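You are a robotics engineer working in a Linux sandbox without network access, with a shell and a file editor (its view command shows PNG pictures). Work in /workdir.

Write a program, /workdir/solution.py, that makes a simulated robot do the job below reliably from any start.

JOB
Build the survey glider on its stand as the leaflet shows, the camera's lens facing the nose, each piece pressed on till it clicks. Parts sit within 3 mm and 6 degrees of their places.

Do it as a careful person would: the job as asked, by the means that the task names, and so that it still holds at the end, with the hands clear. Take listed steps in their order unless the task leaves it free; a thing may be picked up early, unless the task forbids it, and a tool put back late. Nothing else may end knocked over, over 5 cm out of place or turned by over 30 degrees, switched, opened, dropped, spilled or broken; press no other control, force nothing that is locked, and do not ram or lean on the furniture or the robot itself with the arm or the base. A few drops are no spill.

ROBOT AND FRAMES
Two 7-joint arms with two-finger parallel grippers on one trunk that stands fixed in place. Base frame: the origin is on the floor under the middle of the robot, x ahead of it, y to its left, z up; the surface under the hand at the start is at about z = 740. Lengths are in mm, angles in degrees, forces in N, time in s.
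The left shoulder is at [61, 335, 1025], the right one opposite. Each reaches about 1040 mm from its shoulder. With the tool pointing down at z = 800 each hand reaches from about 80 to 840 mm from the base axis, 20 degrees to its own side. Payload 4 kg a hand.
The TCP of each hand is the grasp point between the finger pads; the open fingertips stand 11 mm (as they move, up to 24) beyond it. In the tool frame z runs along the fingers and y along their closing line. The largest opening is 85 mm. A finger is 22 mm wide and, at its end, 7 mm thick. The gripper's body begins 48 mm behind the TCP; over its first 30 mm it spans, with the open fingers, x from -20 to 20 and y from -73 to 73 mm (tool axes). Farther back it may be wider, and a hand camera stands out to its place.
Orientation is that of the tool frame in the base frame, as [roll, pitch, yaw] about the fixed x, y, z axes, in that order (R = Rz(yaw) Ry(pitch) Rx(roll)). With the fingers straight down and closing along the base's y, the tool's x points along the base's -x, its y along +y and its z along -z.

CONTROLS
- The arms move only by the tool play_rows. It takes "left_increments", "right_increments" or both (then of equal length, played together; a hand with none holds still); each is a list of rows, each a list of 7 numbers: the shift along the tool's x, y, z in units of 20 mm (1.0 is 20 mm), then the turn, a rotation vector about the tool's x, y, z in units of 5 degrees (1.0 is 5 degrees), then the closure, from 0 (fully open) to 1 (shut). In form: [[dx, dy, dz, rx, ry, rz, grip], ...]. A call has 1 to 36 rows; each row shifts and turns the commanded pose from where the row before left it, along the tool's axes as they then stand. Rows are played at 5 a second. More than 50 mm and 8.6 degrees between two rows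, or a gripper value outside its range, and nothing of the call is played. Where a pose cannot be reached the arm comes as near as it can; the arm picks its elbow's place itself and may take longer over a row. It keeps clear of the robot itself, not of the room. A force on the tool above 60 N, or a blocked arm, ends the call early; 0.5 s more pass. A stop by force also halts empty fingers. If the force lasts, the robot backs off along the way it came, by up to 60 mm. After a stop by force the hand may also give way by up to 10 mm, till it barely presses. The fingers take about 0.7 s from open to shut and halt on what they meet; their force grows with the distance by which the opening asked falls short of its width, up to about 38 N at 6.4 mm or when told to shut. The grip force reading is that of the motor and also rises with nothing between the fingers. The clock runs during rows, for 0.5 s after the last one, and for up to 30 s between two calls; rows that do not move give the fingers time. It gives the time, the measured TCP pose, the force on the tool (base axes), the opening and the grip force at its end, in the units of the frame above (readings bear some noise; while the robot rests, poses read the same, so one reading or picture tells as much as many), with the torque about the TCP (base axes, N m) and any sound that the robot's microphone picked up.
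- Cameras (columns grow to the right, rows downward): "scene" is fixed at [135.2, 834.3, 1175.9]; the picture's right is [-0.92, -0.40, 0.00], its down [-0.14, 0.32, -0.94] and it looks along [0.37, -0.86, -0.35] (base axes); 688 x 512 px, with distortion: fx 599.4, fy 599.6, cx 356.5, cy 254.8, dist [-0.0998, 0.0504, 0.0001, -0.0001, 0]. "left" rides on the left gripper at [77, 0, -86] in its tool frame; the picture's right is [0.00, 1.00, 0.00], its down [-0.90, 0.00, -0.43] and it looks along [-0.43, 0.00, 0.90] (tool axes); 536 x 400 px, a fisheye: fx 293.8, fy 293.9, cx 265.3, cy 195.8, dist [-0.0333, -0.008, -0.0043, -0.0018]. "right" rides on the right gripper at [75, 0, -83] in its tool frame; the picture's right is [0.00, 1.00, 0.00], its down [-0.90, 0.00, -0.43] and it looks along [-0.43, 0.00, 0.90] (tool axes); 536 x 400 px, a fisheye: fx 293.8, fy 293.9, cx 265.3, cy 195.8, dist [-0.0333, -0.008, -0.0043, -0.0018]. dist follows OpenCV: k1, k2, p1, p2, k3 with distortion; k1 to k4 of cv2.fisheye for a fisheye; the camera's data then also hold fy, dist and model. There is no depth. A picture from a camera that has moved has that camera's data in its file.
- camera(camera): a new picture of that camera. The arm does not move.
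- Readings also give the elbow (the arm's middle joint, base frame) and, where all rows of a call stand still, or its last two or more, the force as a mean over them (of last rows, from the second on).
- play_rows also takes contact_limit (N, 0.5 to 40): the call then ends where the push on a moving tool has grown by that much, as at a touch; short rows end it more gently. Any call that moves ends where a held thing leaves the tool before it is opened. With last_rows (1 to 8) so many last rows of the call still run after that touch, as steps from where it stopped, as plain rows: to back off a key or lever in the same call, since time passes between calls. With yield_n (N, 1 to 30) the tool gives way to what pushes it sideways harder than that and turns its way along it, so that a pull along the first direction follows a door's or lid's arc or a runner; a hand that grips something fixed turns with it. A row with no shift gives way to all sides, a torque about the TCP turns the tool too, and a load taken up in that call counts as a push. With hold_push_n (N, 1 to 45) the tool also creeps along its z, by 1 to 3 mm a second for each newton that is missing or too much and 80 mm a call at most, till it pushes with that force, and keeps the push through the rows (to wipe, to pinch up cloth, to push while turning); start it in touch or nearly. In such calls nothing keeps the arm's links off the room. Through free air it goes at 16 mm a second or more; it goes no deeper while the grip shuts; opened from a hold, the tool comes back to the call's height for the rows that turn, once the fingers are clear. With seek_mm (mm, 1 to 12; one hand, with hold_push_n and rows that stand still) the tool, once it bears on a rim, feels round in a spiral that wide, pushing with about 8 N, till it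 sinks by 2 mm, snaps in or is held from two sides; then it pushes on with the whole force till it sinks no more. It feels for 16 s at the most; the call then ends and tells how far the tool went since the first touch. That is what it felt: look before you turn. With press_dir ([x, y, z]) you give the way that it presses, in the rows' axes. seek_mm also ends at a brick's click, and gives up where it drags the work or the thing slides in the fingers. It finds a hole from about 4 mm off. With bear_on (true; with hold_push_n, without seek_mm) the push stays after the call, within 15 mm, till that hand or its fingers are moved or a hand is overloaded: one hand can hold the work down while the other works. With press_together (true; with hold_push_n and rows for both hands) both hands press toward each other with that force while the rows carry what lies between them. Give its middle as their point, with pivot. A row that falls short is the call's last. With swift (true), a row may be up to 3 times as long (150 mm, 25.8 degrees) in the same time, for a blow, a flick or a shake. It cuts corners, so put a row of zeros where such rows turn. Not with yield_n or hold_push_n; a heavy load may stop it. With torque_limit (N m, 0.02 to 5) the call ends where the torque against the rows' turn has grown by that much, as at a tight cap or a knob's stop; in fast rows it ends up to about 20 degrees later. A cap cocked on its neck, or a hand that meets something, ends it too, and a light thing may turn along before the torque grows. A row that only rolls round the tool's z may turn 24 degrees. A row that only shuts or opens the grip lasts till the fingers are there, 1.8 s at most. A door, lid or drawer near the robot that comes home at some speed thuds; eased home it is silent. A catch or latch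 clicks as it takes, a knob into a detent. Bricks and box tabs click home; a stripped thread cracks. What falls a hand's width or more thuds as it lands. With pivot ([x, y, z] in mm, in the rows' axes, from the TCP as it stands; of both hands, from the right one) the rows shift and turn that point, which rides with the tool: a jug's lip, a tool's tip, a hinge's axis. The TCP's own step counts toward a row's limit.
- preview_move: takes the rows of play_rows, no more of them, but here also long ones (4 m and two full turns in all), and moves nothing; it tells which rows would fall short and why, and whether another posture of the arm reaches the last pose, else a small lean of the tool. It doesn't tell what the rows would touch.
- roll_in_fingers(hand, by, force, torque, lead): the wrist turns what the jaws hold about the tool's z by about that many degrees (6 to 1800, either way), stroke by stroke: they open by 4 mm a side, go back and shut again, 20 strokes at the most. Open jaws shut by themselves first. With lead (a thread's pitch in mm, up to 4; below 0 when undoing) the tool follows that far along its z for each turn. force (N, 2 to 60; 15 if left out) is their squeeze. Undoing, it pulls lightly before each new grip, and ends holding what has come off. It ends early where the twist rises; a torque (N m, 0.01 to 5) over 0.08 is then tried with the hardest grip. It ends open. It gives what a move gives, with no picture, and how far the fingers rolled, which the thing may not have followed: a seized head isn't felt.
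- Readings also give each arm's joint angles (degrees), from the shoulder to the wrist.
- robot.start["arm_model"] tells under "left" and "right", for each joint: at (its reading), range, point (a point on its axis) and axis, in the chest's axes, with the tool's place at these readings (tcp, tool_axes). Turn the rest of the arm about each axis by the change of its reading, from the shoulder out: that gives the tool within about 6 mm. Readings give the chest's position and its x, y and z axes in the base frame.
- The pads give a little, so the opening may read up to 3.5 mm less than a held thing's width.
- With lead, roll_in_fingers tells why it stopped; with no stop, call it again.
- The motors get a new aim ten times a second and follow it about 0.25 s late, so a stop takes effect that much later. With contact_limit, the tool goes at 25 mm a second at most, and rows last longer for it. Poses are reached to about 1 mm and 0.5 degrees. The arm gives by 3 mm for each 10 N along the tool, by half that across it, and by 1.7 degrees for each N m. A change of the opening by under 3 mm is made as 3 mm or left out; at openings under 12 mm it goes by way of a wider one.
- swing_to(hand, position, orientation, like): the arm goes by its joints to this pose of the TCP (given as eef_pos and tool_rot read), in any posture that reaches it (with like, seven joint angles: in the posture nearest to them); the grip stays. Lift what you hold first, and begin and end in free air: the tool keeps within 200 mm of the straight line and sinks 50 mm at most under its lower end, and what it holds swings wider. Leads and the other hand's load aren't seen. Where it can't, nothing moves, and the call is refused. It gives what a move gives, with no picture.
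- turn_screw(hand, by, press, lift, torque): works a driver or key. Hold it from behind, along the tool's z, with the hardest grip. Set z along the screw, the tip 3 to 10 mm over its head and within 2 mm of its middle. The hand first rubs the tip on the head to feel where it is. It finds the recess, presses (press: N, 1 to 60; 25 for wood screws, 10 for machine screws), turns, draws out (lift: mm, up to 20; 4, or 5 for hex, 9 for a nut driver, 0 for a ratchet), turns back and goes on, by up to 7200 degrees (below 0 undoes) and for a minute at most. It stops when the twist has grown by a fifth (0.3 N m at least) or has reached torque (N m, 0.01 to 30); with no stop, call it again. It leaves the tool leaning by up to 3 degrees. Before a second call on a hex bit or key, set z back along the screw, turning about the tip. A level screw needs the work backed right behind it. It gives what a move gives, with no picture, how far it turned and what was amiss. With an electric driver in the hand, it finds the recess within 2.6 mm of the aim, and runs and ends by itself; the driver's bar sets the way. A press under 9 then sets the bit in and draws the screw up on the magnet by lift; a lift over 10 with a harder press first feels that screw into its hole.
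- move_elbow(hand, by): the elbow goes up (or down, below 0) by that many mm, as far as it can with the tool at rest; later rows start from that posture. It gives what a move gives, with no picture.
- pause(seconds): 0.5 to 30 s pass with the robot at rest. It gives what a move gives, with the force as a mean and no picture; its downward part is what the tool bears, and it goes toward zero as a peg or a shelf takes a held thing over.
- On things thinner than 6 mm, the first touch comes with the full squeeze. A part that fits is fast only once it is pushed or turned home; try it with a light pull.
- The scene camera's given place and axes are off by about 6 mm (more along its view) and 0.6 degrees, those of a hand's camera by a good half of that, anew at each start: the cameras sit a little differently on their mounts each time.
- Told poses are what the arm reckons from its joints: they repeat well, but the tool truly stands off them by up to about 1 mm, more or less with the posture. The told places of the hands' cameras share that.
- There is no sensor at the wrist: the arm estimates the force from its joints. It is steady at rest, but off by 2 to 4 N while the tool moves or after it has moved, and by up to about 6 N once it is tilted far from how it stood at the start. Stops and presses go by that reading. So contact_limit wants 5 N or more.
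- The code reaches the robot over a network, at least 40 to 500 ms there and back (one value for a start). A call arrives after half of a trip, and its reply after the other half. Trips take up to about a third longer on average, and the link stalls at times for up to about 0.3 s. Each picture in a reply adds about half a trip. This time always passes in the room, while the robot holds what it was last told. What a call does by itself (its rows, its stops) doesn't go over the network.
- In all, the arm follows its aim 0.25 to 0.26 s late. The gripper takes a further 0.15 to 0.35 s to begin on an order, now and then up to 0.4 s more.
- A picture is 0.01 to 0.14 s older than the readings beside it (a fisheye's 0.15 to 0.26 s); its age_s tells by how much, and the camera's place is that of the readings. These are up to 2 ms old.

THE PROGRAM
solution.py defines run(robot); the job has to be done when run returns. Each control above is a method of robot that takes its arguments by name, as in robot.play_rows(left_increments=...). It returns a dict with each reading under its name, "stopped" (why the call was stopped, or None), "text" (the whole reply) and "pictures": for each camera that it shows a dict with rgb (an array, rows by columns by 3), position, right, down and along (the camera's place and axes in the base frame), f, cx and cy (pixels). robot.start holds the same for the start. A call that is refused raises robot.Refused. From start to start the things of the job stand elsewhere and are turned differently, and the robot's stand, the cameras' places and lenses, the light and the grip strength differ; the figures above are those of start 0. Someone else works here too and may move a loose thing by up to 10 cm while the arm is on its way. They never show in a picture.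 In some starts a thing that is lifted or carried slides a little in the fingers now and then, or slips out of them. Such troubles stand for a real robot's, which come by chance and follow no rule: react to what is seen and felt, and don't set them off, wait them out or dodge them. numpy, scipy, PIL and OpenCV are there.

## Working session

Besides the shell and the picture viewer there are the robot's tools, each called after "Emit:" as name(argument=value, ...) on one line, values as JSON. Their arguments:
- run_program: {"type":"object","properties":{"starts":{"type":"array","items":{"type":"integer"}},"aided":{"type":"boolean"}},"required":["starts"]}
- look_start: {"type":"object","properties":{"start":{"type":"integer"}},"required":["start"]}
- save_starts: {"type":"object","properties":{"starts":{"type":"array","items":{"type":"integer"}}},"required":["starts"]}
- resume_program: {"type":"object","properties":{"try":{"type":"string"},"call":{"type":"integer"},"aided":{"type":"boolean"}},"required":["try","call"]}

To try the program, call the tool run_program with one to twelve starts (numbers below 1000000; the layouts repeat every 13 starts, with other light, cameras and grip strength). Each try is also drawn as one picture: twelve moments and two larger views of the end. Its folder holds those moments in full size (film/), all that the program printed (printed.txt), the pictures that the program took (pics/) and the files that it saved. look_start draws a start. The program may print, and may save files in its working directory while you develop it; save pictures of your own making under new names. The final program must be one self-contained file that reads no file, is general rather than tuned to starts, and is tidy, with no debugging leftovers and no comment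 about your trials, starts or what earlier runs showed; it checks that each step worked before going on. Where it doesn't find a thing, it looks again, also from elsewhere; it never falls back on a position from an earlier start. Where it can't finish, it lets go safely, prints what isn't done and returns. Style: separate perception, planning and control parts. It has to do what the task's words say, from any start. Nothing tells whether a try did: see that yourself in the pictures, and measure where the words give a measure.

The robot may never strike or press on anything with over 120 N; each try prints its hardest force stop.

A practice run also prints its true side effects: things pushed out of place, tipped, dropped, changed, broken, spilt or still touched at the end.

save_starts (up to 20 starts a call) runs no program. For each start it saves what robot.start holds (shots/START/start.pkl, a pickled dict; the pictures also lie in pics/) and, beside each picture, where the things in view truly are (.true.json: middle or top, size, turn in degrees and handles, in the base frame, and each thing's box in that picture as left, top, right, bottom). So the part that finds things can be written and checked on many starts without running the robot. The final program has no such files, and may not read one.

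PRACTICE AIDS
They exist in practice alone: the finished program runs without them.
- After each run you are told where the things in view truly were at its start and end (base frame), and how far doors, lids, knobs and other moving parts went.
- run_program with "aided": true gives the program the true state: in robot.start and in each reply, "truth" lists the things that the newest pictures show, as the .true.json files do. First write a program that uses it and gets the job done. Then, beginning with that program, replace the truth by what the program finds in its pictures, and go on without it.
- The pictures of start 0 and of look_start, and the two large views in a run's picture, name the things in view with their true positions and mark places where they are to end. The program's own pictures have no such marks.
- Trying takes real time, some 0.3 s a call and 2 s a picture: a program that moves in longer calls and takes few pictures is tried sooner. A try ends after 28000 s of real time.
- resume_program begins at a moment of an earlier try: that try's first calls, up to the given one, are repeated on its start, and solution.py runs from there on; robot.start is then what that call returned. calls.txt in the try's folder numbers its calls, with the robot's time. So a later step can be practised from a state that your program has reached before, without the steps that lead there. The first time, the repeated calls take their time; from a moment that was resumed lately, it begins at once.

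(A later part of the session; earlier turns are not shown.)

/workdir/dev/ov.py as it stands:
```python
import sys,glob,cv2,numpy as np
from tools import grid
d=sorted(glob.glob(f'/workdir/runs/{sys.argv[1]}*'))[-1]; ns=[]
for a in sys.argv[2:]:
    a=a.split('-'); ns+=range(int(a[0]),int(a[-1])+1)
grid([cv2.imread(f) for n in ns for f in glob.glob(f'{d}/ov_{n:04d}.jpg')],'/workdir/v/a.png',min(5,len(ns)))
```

Emit:
resume_program(try="023_start7", call=54)

```text
start 7: the program ran to its end; ended at 350 s after 141 calls; force stops 0; side effects: gl keel is still touched; picture: runs/025_start7/film.png
truly, at the start (base frame, mm): glider stand middle [374.0, -30.0, 783.0], turned 89.0 degrees; fuselage beam middle [429.0, 55.0, 759.0], turned 83.0 degrees; long jumbo pin middle [279.0, -119.0, 756.0], turned 91.0 degrees; long jumbo pin middle [364.0, -266.0, 756.0], turned 169.0 degrees; long jumbo pin middle [360.0, -378.0, 756.0], turned -131.0 degrees; long jumbo pin middle [260.0, -257.0, 756.0], turned -177.0 degrees; short jumbo pin middle [328.0, -332.0, 756.0], turned 84.0 degrees; short jumbo pin middle [451.0, -384.0, 756.0], turned 172.0 degrees; green-tipped wing middle [493.0, 196.0, 762.0], turned -88.0 degrees; red-tipped wing middle [456.0, -226.0, 762.0], turned -115.0 degrees; wing clamp middle [289.0, 280.0, 759.0], turned -92.0 degrees; tailplane middle [294.0, -432.0, 759.0], turned -6.0 degrees; tail fin middle [404.0, 218.0, 756.0], turned -69.0 degrees; canopy middle [310.0, 120.0, 764.0], turned -78.0 degrees; camera pod middle [373.0, 167.0, 764.0], turned 30.0 degrees; teal t-shirt middle [593.0, -560.0, 772.0], its own corners (two of the hem, then the upper outer ends) [[514.0, -565.0, 741.0], [586.0, -556.0, 741.0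], [643.0, -659.0, 741.0], [538.0, -484.0, 741.0]], the middle of its top edge [677.0, -583.0, 745.0], 21% lying open
truly, at the end (base frame, mm): glider stand middle [374.0, -29.0, 783.0], turned 90.0 degrees; fuselage beam middle [480.0, 366.0, 1043.0], turned 180.0 degrees; long jumbo pin middle [279.0, -119.0, 756.0], turned 91.0 degrees; long jumbo pin middle [361.0, -265.0, 756.0], turned -43.0 degrees; long jumbo pin middle [360.0, -378.0, 756.0], turned -131.0 degrees; long jumbo pin middle [260.0, -257.0, 756.0], turned -177.0 degrees; short jumbo pin middle [328.0, -332.0, 756.0], turned 84.0 degrees; short jumbo pin middle [451.0, -384.0, 756.0], turned 172.0 degrees; green-tipped wing middle [493.0, 196.0, 762.0], turned -88.0 degrees; red-tipped wing middle [456.0, -226.0, 762.0], turned -115.0 degrees; wing clamp middle [289.0, 280.0, 759.0], turned -92.0 degrees; tailplane middle [295.0, -431.0, 759.0], turned -6.0 degrees; tail fin middle [404.0, 218.0, 756.0], turned -69.0 degrees; canopy middle [310.0, 120.0, 764.0], turned -78.0 degrees; camera pod middle [373.0, 167.0, 764.0], turned 30.0 degrees; duster middle [581.0, 464.0, 758.0], its own corners [[675.0, 516.0, 745.0], [672.0, 429.0, 750.0], [489.0, 458.0, 741.0], [542.0, 550.0, 741.0]], 25% lying open
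beam on the stand: the fingers did not get hold of the beam
beam on the stand: the piece has slipped out of the fingers
beam on the stand: the beam does not click
Stopping: there is no room to put the beam down.
Not done: beam on the stand, long pin in hole 3, long pin in hole 4, long pin in hole 8, long pin in hole 9, short pin in hole 1, short pin in hole 6, green-tipped wing, red-tipped wing, wing clamp, tailplane, fin, canopy, camera pod.
```

```bash
cd /workdir; cut -c1-260 runs/025_start7/log.txt
```

```text
 117.2 == beam on the stand cpu 1 mem 91
 117.2    state 0 call 57
 117.2  search ['beam']
 127.9   found beam [375.4, -73.8, 757.8] [-0.   -1.    0.09]
 127.9  take right beam [375.4, -73.8, 757.8] (-45, 5.5, 9.5)Z lean0 c9.7 open35 
 135.7    elbow {'hand': 'right', 'by': 62.35161267267267} [17.4, 41.4, -39.3, 93.7, 32.7, 60.9, 111.3] 
 137.5   track#1 beam 0.83/0.83 d[-7.3, 4.8, 12.6] a180 | red-tipped wing 0.74/0.74 d[2.6, -1.1, 0.5] a1 | long pin 0.00/1.00 d[0.0, 0.0, 0.0] a0
 140.7   track#3 beam 0.77/0.75 d[11.7, -1.5, -4.2] a180 | red-tipped wing 0.77/0.82 d[2.7, -1.3, 0.2] a1 | long pin 0.00/1.00 d[0.0, 0.0, 0.0] a0
 147.4   track#5 beam 0.63/0.43 d[-12.7, 0.1, -0.0] a180 | red-tipped wing 0.84/1.00 d[3.3, 0.8, 0.4] a1 | long pin 0.76/0.76 d[-3.3, 2.2, 0.2] a2
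 153.4   closed right 21.1 for 19
 155.0   held#6 r [0.58] n11 [5.6, 0.5, -8.1] [-0.6, 4.0, -0.5] 
 155.0  hand_over [430.3, -233.4, 839.0] (5, 0, 4)Y lean0 c2.4
 168.5   held#8 lr [0.11, 0.63] n11 [-0.9, 0.2, -0.5] [0.8, -1.2, -0.5] 
 176.8   EXC close_on Mishap('the fingers did not get hold of the beam')
 181.2    move left [480.0, 370.0, 1060.0] off [2.6 0.1] dj 44 [-16.0, 17.0, -13.0, 85.0, 4.0, 79.0, 92.0]  []
 181.2  hand_over [430.3, -233.6, 839.0] (5, 0, 4)Y lean0 c2.3
 187.1   held#10 lr [0.04, 0.64] n11 [1.1, -0.0, 1.1] [0.2, 1.1, 0.4] 
 190.0    note left [424.3, -219.3, 862.9] F [1.9, -0.5, 2.3] w 32.8 [] stopped in row 5 (right hand): the held thing left the tool; the commanded pose is now the measured one
 190.0   EXC move Slip('the piece has slipped out of the fingers')
 203.3  search ['beam']
 211.8   found beam [421.2, -258.7, 768.7] [-0.1   1.   -0.01]
 211.8  take right beam [421.2, -258.7, 768.7] (-45, -5.5, 9.5)Z lean0 c4.7 open35 
 219.3   track#11 beam 0.81/0.81 d[-0.2, -1.2, -1.5] a6 | red-tipped wing 0.80/0.80 d[-2.3, 0.3, -0.1] a1 | long pin 0.85/0.85 d[0.6, 0.4, 2.4] a19 | long pin 0.91/0.91 d[0.3, -0.7, -2.8] a2
 222.2   track#13 beam 0.81/0.81 d[-0.0, -0.1, -0.2] a0 | red-tipped wing 0.76/0.79 d[-0.6, 0.2, 0.6] a1 | long pin 0.84/1.00 d[0.1, -0.2, -1.0] a180 | long pin 0.91/1.00 d[-1.5, -1.2, -4.3] a1
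 227.0   closed right 19.5 for 19
 228.6   held#14 r [0.79] n1 [-0.6, -0.0, 0.2] [-0.2, 0.5, -0.1] 
 228.6  hand_over [430.5, -235.7, 840.2] (5, 0, 4)Y lean0 c2.2
 241.7   held#16 lr [0.56, 0.63] n11 [0.5, -0.2, -1.1] [0.3, 0.2, -0.1] 
 246.6   closed left 18.3 for 18.6
 249.6   held#18 lr [0.58, 0.66] n11 [0.2, -0.0, 0.9] [1.1, 0.0, 0.2] 
 249.6  seat left [374.3, -30.1, 798.3]
 257.7   watch right [370.9, -149.3, 936.2] eye [-0.0, -231.0, 94.0] setbacks 1
 257.7   held#20 lr [0.6, 0.76] n11 [0.9, -0.2, -2.0] [-0.3, 0.1, -0.2]  G0.95 d[-1.1, 0.5, -0.2] @[0.1, 0.8, 37.5] tilt0.4 yaw0.1
 260.1   held#22 lr [0.62, 0.75] n11 [0.0, 0.1, -0.4] [-1.0, -0.0, 0.0]  G0.93 d[0.2, -0.0, 0.6] @[-0.4, -0.4, 26.7] tilt1.2 yaw0.1
 281.2    PRESS 35.0 3 moved [ -0.8   0.7 -23.2] F [4.4, -11.9, 6.1] w 18.3 ['the left tool went since the first touch: [0.0, 0.8, -0.5]'] 
 282.0    note left [368.8, -28.8, 824.3] F [4.1, -11.9, 5.6] w 18.3 [] 
 282.0   held#24 lr [0.64, 0.79] n11 [-0.0, -0.2, -1.0] [0.4, -1.3, 0.0]  G0.92 d[0.3, 0.5, 0.4] @[1.1, 0.0, -0.7] tilt0.1 yaw0.0
 284.4    note left [368.8, -27.7, 825.2] F [1.2, -9.0, 2.9] w 18.3 [] 
 284.4    move left [369.7, -28.8, 826.7] off [2.  0.4] dj 11 [31.0, 41.0, -27.0, 98.0, 22.0, 48.0, 112.0]  []
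 287.4    PRESS None None moved [-0.1 -1.1 -2.2] F [0.6, 0.3, 0.3] w 18.3 [] the force on the tool changed by as much as was asked
 287.4   held#26 lr [0.64, 0.78] n11 [-0.0, 0.0, -7.2] [-0.5, 0.3, 0.0]  G0.93 d[-0.2, 0.5, -0.4] @[0.9, 0.2, 5.4] tilt0.3 yaw0.0
 293.3    PRESS None None moved [-0.1 -0.4 -8.7] F [-0.1, -2.2, 0.6] w 18.3 [] the force on the tool changed by as much as was asked
 293.3   held#28 lr [0.64, 0.8] n11 [0.1, -0.0, -0.3] [0.0, -0.0, -0.0]  G0.88 d[-0.1, -0.1, 0.2] @[0.5, 0.1, -0.8] tilt0.2 yaw0.0
 297.7   seated#30 0.74 0.94 [0.1, 0.6, -0.6] [-0.4, 0.1, 0.1]
 301.9   closed left 18.3 for 18.6
 305.1    PRESS None None moved [ 1.   0.1 -7. ] F [1.0, 1.0, 0.9] w 18.3 [] the force on the tool changed by as much as was asked
 308.1   seated#32 0.74 0.94 [0.4, 0.2, -0.7] [-0.1, 0.1, 0.1]
 312.3   closed left 18.3 for 18.6
 315.2    PRESS None None moved [ 0.6 -0.5 -2.7] F [0.3, 2.0, 0.6] w 18.3 [] the force on the tool changed by as much as was asked
 318.2   seated#34 0.73 0.94 [0.3, 0.6, -0.6] [-0.0, 0.1, -0.0]
 322.4   closed left 18.3 for 18.6
 325.4    PRESS None None moved [ 0.2  0.1 -5.1] F [-0.4, 2.2, 0.8] w 18.3 [] the force on the tool changed by as much as was asked
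 328.4   seated#36 0.72 0.94 [0.6, 0.8, -0.6] [-0.2, 0.1, 0.1]
 332.4   closed left 18.3 for 18.6
 334.4   held#38 lr [0.63, 0.77] n11 [-0.0, 0.4, 0.2] [-0.2, 0.1, -0.0]  G0.95 d[0.0, 0.4, -0.1] @[0.8, 0.7, 11.3] tilt0.1 yaw0.0
 346.7    move left [480.0, 370.0, 1060.0] off [2.1 0.2] dj 47 [-13.0, 16.0, -10.0, 85.0, 3.0, 79.0, 93.0]  []
 349.7    swing left True
 349.7  put_down
 349.7   EXC put_down GiveUp('there is no room to put the beam down')
 349.7  put_down
 349.7   EXC put_down GiveUp('there is no room to put the beam down')
 349.7 end cpu 30
```

View /workdir/runs/025_start7/film.png

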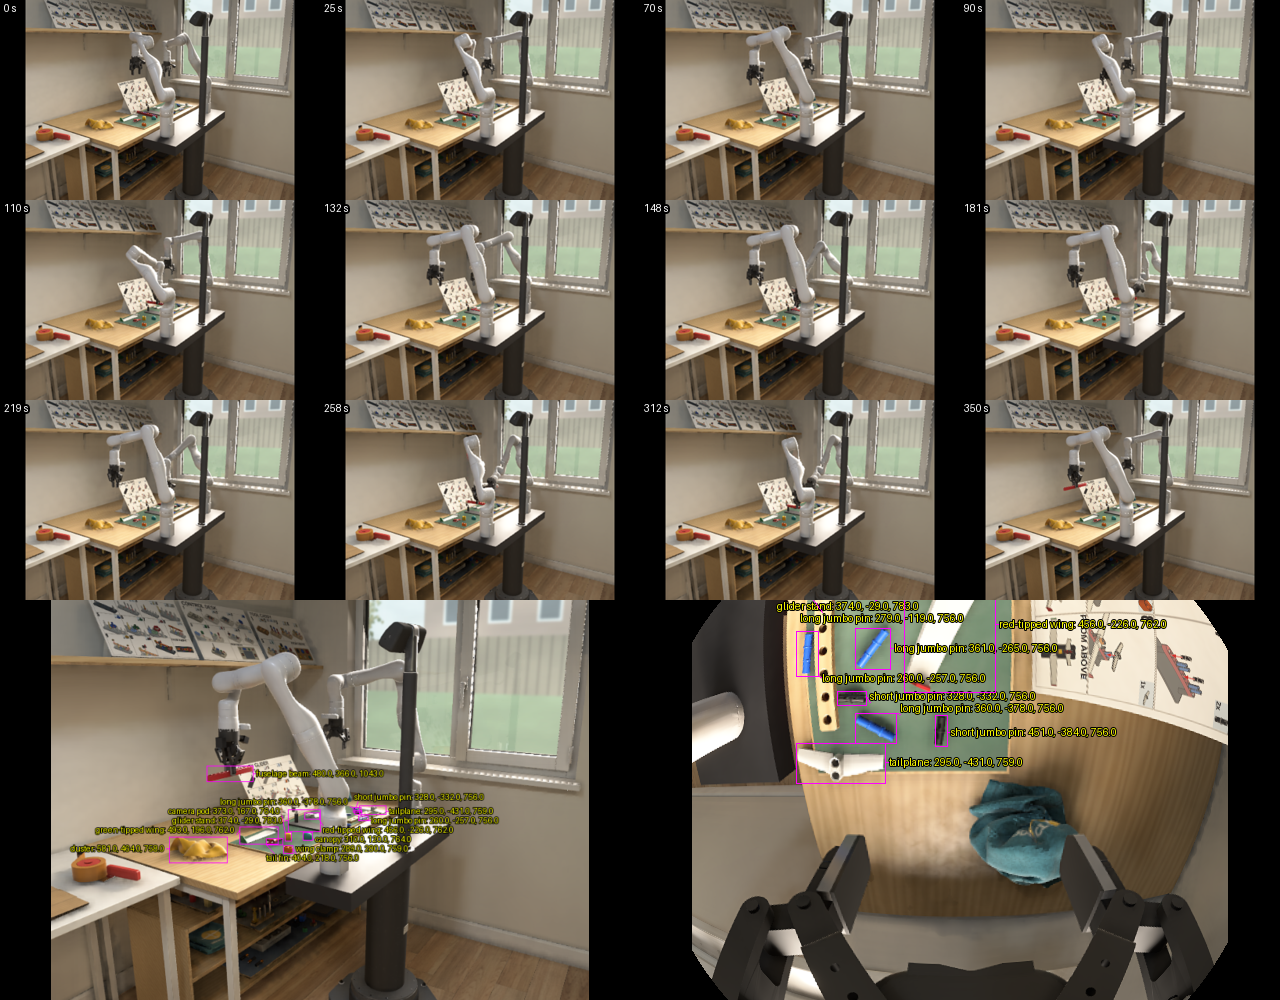

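```bash
cd /workdir; python3 dev/ov.py 025_start7 1-32; cat src/b_models.py
```

```text
# ======================================================================================================
# Models: the gripper, the workplace and the kit
# ======================================================================================================

TABLE_TOP, BOARD_TOP = 740.0, 748.6
FULL_OPENING = 85.0


def fingertip(opening):
    """How far the fingertips stand beyond the TCP."""
    return np.sqrt(57.49 ** 2 - (opening / 2 - 5.6) ** 2) - 33.2


def plate(outline, half_thickness):
    """The corners of an outline in y and z, given a thickness along x."""
    return prism(np.array(outline, float), -half_thickness, half_thickness)[:, [2, 0, 1]]


def gripper(opening):
    """A hand with its camera and wrist, in the tool frame."""
    return gripper_at(round(min(max(opening, 0), FULL_OPENING)))


@functools.lru_cache(None)
def gripper_at(opening):
    h, tip = opening / 2, fingertip(opening)
    knee = (55 + 7 * np.sqrt(opening / FULL_OPENING), -70 - 24 * opening / FULL_OPENING)
    finger = [plate([(h, tip), (h + 7, tip), (h + 7, tip - 37.5), (h, tip - 37.5)], 11),
              plate([(h + 7, tip - 2), (h + 10, tip - 3), (h + 15, tip - 37), (h + 7, tip - 37)], 8),
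              plate([(h + 1, tip - 38), (h + 16, tip - 37), (h + 30, tip - 52), (h + 1, tip - 52)], 14),
              plate(np.vstack([circle(6.5, (h + 7, tip - 45), 8), circle(7, (13, -84), 8)]), 19.5),
              plate(np.vstack([circle(7, (h + 26, tip - 57), 8), circle(7, knee, 8), [(24, -96)]]), 14)]
    body = [stack((rounded(28, 32, 5, 4), -72), (circle(38, sides=12), -92), (circle(40, sides=12), -140)),
            prism(circle(48, sides=12), -350, -135),
            box((-54, -30), (-22, 22), (-120, -80)),
            box((30, 84), (-47, 47), (-165, -133))]
    camera = [box((30, 68), (-8, 8), (-122, -98)),
              apply(shift((82, 0, -97)) @ turn((0, -25.5, 0)), box((-16, 16), (-16, 16), (-16, 8)))]
    pieces = finger + [corners * [1, -1, 1] for corners in finger] + body + camera
    return Shape([Solid("dark", corners, 3 if i < 10 else 12) for i, corners in enumerate(pieces)])


def fingers(opening):
    """What a hand's own camera sees of it."""
    return Shape(gripper(opening).solids[:11])


PADS = Shape([Solid("dark", box((-10, 10), (side * 42.5, side * 49.6), (-26.6, 10.9))) for side in (-1, 1)])


def hub(bottom=0.0, top=19.2):
    """A piece with round ends that goes over two pins."""
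    return prism(np.vstack([circle(9.3, (10, 0)), circle(9.3, (-10, 0))]), bottom, top)


def aerofoil(y, front, back, top):
    section = [(0, 2.4), (0, 0.55 * top + 0.5), (0.15, top), (0.4, top), (1, 3.4), (1, 2.4), (0.35, 0)]
    return [(front + share * (back - front), y, z) for share, z in section]


def pin(colour, length):
    shaft = lathe([(5.6, 0.2), (5.9, 0.6), (5.9, length - 0.6), (5.6, length - 0.2)])
    return [Solid(colour, shaft), Solid(colour, lathe([(5.9, 17.4), (7.3, 19), (7.3, 20.6), (5.9, 22.2)]))]


def wing(side, tip_colour, lug):
    tip = [(x, y, z) for y in (186.1, 190.3) for x, z in ((12, 0), (-25.3, 0), (-10.1, 26.6), (-28.3, 26.6))]
    pieces = [("white", aerofoil(25.7, 27, -27.8, 9) + aerofoil(186.1, 12, -25.3, 7.4)),
              ("white", box((-19, 19), (10, 25.7), (0, 19.2))), ("white", hub(*lug)),
              ("white", box((-14, 14), (5, 11), lug)), (tip_colour, tip)]
    return [Solid(colour, np.multiply(corners, [1, side, 1])) for colour, corners in pieces]


def beam():
    nose = [(x, y * side) for x, y in ((110, 9.3), (120, 6.8), (126, 4.4), (129.6, 0.8)) for side in (-1, 1)]
    rings = [Solid("blue", prism(circle(8.9, (x, 0)), 18, 19.1)) for x in (40, 20, -60, -80)]
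    holes = [Solid("hole", prism(circle(6.8, (x, 0), 12), z, z + 0.4), 4)
             for x in (-40, -20, 0, 60, 80) for z in (0, 18.7)]
    return [Solid("red", prism(np.vstack([circle(9.3, (-100, 0)), nose]), 0, 19)), *rings, *holes]


def stand():
    posts = [Solid("grey", prism(circle(8.7, (x, 0)), 9, 49.8)) for x in (-100, 100)]
    pegs = [Solid(None, lathe([(6, 49.8), (6, 66), (4.5, 67.6)], (x, 0))) for x in (-100, 100)]
    return [Solid("grey", prism(rounded(121.6, 37.2, 8.6), 0.4, 9.2), 3), *posts, *pegs]


def tailplane():
    blade = np.array(aerofoil(8, 17.4, -19.1, 7) + aerofoil(72.3, -2, -24.3, 7))
    return [Solid("white", hub()), Solid("white", blade), Solid("white", blade * [1, -1, 1])]


def fin():
    blade = [(x, y, z) for y in (-2.7, 2.7) for x, z in ((18.6, 19.2), (-18.7, 19.2), (-10.2, 69.7), (-29.9, 69.7))]
    return [Solid("red", hub(0, 20)), Solid("red", blade)]


def canopy():
    layers = ((1, 0), (1, 10), (0.97, 17.8), (0.85, 23), (0.62, 26.7), (0.28, 28.7))
    return [Solid("teal", stack(*[(circle(size, sides=32) * [19.6, 11.6], z) for size, z in layers]))]


def pod():
    body = stack((rounded(14, 12.9, 2), 0.4), (rounded(14, 12.9, 2), 28), (rounded(12.9, 11.8, 2), 29.1))
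    return [Solid("yellow", body), Solid("dark", plate(circle(7.6, (0, 18.2)), 3.75) + [17.75, 0, 0]),
            Solid("dark", prism(circle(6.5), 0.35, 1))]


BOARD = Shape([Solid("board", box((-145.3, 145.3), (-385.5, 385.5), (-0.1, 0)), 8)])
GROUND = Shape([Solid(None, box((-150, 150), (-390, 390), (-60, 0)), 10),
                Solid(None, box((-400, 900), (-900, 900), (-60, TABLE_TOP - BOARD_TOP)), 500)])
BOARD_EDGE = Shape([Solid(None, box((-151, 151), (-391, 391), (-60, -1.5)), 10)])
RACK = Shape([Solid("wood", box((-125.8, -99), (-315.8, -115.2), (0, 12.4)), 3)])
BOARD_WITH_RACK = Shape(BOARD.solids + RACK.solids)
LEAFLET = Shape([Solid(colour, [(x, y, z) for y in (-210, 210) for x, z in section], spacing)
                 for colour, section, spacing in (("white", [(0, 8), (2, 8), (148, 265), (150, 265)], 8),
                                                  (None, [(3, 0), (150, 262), (195, 0)], 40))])


SHIFTING, PASSING, PRESSING = range(3)


@dataclass(eq=False)
class Grip:
    """A way to hold a piece, in the piece's frame: the closing line, the way the fingers point and the spot
    between their tips. use is the most that the grip is good for."""
    use: int
    closing: np.ndarray
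    pointing: np.ndarray
    tips: tuple
    width: float
    cost: float = 0.0


@dataclass(eq=False)
class Grasp:
    """A grip made definite: tool is the TCP's pose in the piece's frame. Twins of one grasp share their family."""
    grip: Grip
    tool: np.ndarray
    cost: float
    family: tuple


@dataclass(eq=False)
class Kind:
    """A kind of piece. Its x axis points to the glider's nose, z up, and the origin is under its hole or holes.

    ups are the ways up it can lie, the usual one first; twins are the turns that leave it the same, and mix_ups
    those that leave it looking nearly so.
    """
    name: str
    shape: Shape
    ups: list
    grips: list
    twins: list = field(default_factory=lambda: [np.eye(4)])
    count: int = 1
    mix_ups: list = ()

    @property
    def colour(self):
        return self.shape.solids[0].colour

    def core(self):
        """Some points just inside the parts that have its main colour."""
        points = np.vstack([solid.skin + 2 * unit(solid.centre - solid.skin) for solid in self.shape.solids
                            if solid.colour == self.colour])
        return np.random.default_rng(0).choice(points, 90)

    def grasps(self):
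        """Each grip on each twin, with the camera on either side, straight and leaning about the closing line.

        Those that lean far are only good for getting a piece out from under something.
        """
        leaning = [(grip, lean) for grip in self.grips for lean in (0, 10, -10, 20, -20)]
        leaning += [(replace(grip, use=SHIFTING, cost=grip.cost + 1), lean) for grip in self.grips
                    for lean in (32, -32, 44, -44)]
        found = {}
        for (grip, lean), half, twin in itertools.product(leaning, (0, 180), self.twins):
            tips = frame(grip.closing, grip.pointing, grip.tips) @ shift(-Z * 11 * abs(np.sin(np.radians(lean))))
            tool = twin @ tips @ turn(Z * half) @ turn(Y * lean) @ shift(-Z * fingertip(grip.width))
            grasp = Grasp(grip, tool, grip.cost + abs(lean) / 30, (grip, lean, half))
            found.setdefault(tuple(tool.round(2).ravel()), grasp)
        return list(found.values())

    def way_up(self, direction):
        """Of the ways up that it can lie, the one nearest to a direction in its own frame."""
        ups = [twin[:3, :3] @ unit(up) for up in self.ups for twin in self.twins]
        return min(ups, key=lambda up: angle(up, direction))

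    def resting(self, up):
        """The pose that puts the piece this way up on z = 0, with its middle over the origin."""
        up = unit(up)
        place = turn(unit(cross(up, Z) + 1e-9 * X) * angle(up, Z))
        middle = apply(place, self.shape.centre)
        return shift((-middle[0], -middle[1], -apply(place, self.shape.corners)[:, 2].min())) @ place


def spins(count, flip_about=None):
    """Equal turns about z; with flip_about, also those after a turn end over end about that height."""
    turns = [turn(Z * 360 * i / count) for i in range(count)]
    return turns if flip_about is None else turns + [t @ turn(Y * 180, Z * flip_about) for t in turns]


def turns_about(point, *vectors):
    return [turn(vector, point) for vector in vectors]


def from_sides(use, closing, x, depth, z, width, cost=0.0):
    """The grips from the left and from the right whose tips reach that far beyond the piece's middle plane."""
    return [Grip(use, closing, side * Y, (x, side * depth, z), width, cost) for side in (-1, 1)]


def beam_grips():
    grips = [Grip(PRESSING, Y, -Z, (x, 0, 4), 18.6, cost) for x, cost in ((5, 0), (-15, 0.3), (25, 0.3))]
    for x in (-45, 60):
        grips += [Grip(PASSING, Y, -Z, (x, 0, 4), 18.6), Grip(PASSING, Y, Z, (x, 0, 15), 18.6),
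                  *from_sides(PASSING, Z, x, 5.5, 9.5, 19)]
    return grips


def wing_grips(side, tips):
    return [Grip(PRESSING, X, -Z, (0, side * 5, tips), 38.6), Grip(PRESSING, X, -Z, (0, side * 10, tips), 38.6, 0.4),
            Grip(SHIFTING, X, -Z, (-2.5, side * 75, 0), 50, 2), Grip(PASSING, X, Z, (-2.5, side * 75, 12), 50),
            Grip(SHIFTING, X, -Z, (-4.5, side * 130, 0), 44, 3), Grip(PASSING, X, Z, (-4.5, side * 130, 12), 44, 2)]


def pin_grips(length):
    return [Grip(PRESSING, Y, -Z, (0, 0, 24), 11.8), Grip(PRESSING, Y, -Z, (4, 0, 24), 11.8, 0.3),
            Grip(PASSING, X, -Y, (0, -4.5, 5), 11.8), Grip(PASSING, X, -Y, (0, -4.5, 1), 11.8, 0.3),
            Grip(PASSING, Y, Z, (0, 0, 16.5), 11.8),
            *[Grip(SHIFTING, X, -Y, (0, -4.5, z), 11.8) for z in (34, length - 5)],
            *[Grip(SHIFTING, Z, -Y, (x, -4, length / 2), length, 0.3 + abs(x) / 8) for x in (0, 8, -8)]]


STAND = Kind("stand", Shape(stand()), [Z], [], spins(2))
FOOT, FOOT_TOP = Shape(STAND.shape.solids[:1]), Shape([Solid(None, prism(rounded(118, 33.5, 8), 9, 9.2), 6)])
BEAM = Kind("beam", Shape(beam()), [Z, Y, -Y, -Z], beam_grips(), mix_ups=turns_about(
    (10, 0, 9.5), 90 * X, 180 * X, 270 * X, 180 * Y, 180 * Z, 180 * unit(Y + Z), 180 * unit(Y - Z)))
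GREEN_WING = Kind("green-tipped wing", Shape(wing(-1, "green", (0, 9.8))), [Z, (0, -0.04, -1)], wing_grips(-1, 4))
RED_WING = Kind("red-tipped wing", Shape(wing(1, "red", (9.8, 19.6))), [Z, (0, 0.04, -1)], wing_grips(1, 11.5))
TAILPLANE = Kind("tailplane", Shape(tailplane()), [Z, (0, 0.24, -1), (0, -0.24, -1)],
                 [Grip(PRESSING, Y, -Z, (0, 0, 9.5), 18.6), Grip(PRESSING, X, -Z, (0, 0, 4), 38.6, 1.2),
                  Grip(PASSING, X, Z, (0, 0, 14), 38.6)], mix_ups=turns_about((0, 0, 9.6), 180 * X, 180 * Y, 180 * Z))
FIN = Kind("fin", Shape(fin()), [(0, 1, -0.125), (0, -1, -0.125), Z],
           [Grip(PRESSING, Y, -Z, (0, 0, 5), 18.6), Grip(PRESSING, Y, -Z, (-3, 0, 21.5), 5.4, 0.3),
            *from_sides(PASSING, X, 0, 6.5, 7, 38.6), *from_sides(SHIFTING, Z, -12, 3, 34.8, 69.7, 0.5)],
           mix_ups=[turn(180 * Z)])
CLAMP = Kind("wing clamp", Shape([Solid("orange", hub())]), [Z, Y],
             [Grip(PRESSING, Y, -Z, (0, 0, 4), 18.6), Grip(PRESSING, X, -Z, (0, 0, 4), 38.6, 1.2),
              Grip(PASSING, X, -Y, (0, -6, 6), 38.6), Grip(SHIFTING, Z, -Y, (0, -6, 9.6), 19.2)], spins(2, 9.6))
POD = Kind("camera pod", Shape(pod()), [Z, Y, -Y, X, -Z],
           [Grip(PRESSING, Y, -Z, (0, 0, 5), 25.8), Grip(PRESSING, Y, -Z, (0, 0, 15), 25.8, 0.6),
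            Grip(SHIFTING, X, -Z, (3.75, 0, 8), 35.5), Grip(PASSING, X, Z, (3.75, 0, 24), 35.5),
            Grip(PASSING, Y, Z, (0, 0, 10), 25.8, 0.5), Grip(PASSING, Y, -X, (-9, 0, -1), 25.8),
            Grip(SHIFTING, Z, -X, (-9, 0, 14.7), 28.7), *from_sides(PASSING, X, 3.75, 7, 12, 35.5),
            *from_sides(SHIFTING, Z, 0, 8, 14.7, 28.7)],
           mix_ups=turns_about((0, 0, 14.7), 90 * X, 180 * X, 270 * X, 90 * Z, 180 * Z, 270 * Z))
CANOPY = Kind("canopy", Shape(canopy()), [(0, 1, -0.05), Z, -Z],
              [Grip(PRESSING, Y, -Z, (0, 0, 3), 23.2), Grip(PRESSING, Y, -Z, (0, 0, 7), 23.2, 0.3),
               Grip(PASSING, X, -Y, (0, -7, 7), 39.2), Grip(SHIFTING, Z, -Y, (0, -7, 14.3), 28.7, 0.5),
               Grip(PASSING, X, Z, (0, 0, 17), 39.2)], spins(2))
END_OVER_END = turn(180 * Y, 29.8 * Z)
LONG_PIN = Kind("long pin", Shape(pin("blue", 59.6)), [(0, 1, -0.038), Z, -Z], pin_grips(59.6), spins(4), 4,
                [END_OVER_END])
SHORT_PIN = Kind("short pin", Shape(pin("dark", 39.6)), [Y, Z], pin_grips(39.6), spins(4, 19.8), 2)
KINDS = [STAND, GREEN_WING, RED_WING, TAILPLANE, BEAM, FIN, CLAMP, POD, CANOPY, LONG_PIN, SHORT_PIN]


@dataclass(eq=False)
class Step:
    """A line of the leaflet: a piece, its seat in the beam's frame and how far it slides on to get there.

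    aside is how far to the left it is held on the way, to keep it off the edge of its neighbour.
    """
    name: str
    kind: Kind
    seat: tuple
    stroke: float
    aside: float = 0.0


def hole(number, height=0.0):
    return 100.0 - 20 * number, 0.0, height


POST_HEIGHT = 50.3
STEPS = [Step("beam on the stand", BEAM, hole(5), 17.6),
         *[Step(f"long pin in hole {n}", LONG_PIN, hole(n), 20) for n in (3, 4, 8, 9)],
         *[Step(f"short pin in hole {n}", SHORT_PIN, hole(n), 20) for n in (1, 6)],
         Step("green-tipped wing", GREEN_WING, hole(3.5, 20), 40),
         Step("red-tipped wing", RED_WING, hole(3.5, 20), 30, 0.6),
         Step("wing clamp", CLAMP, hole(3.5, 40), 20),
         Step("tailplane", TAILPLANE, hole(8.5, 20), 40),
         Step("fin", FIN, hole(8.5, 40), 20),
         Step("canopy", CANOPY, hole(1, 20), 20),
         Step("camera pod", POD, hole(6, 20), 20)]
```

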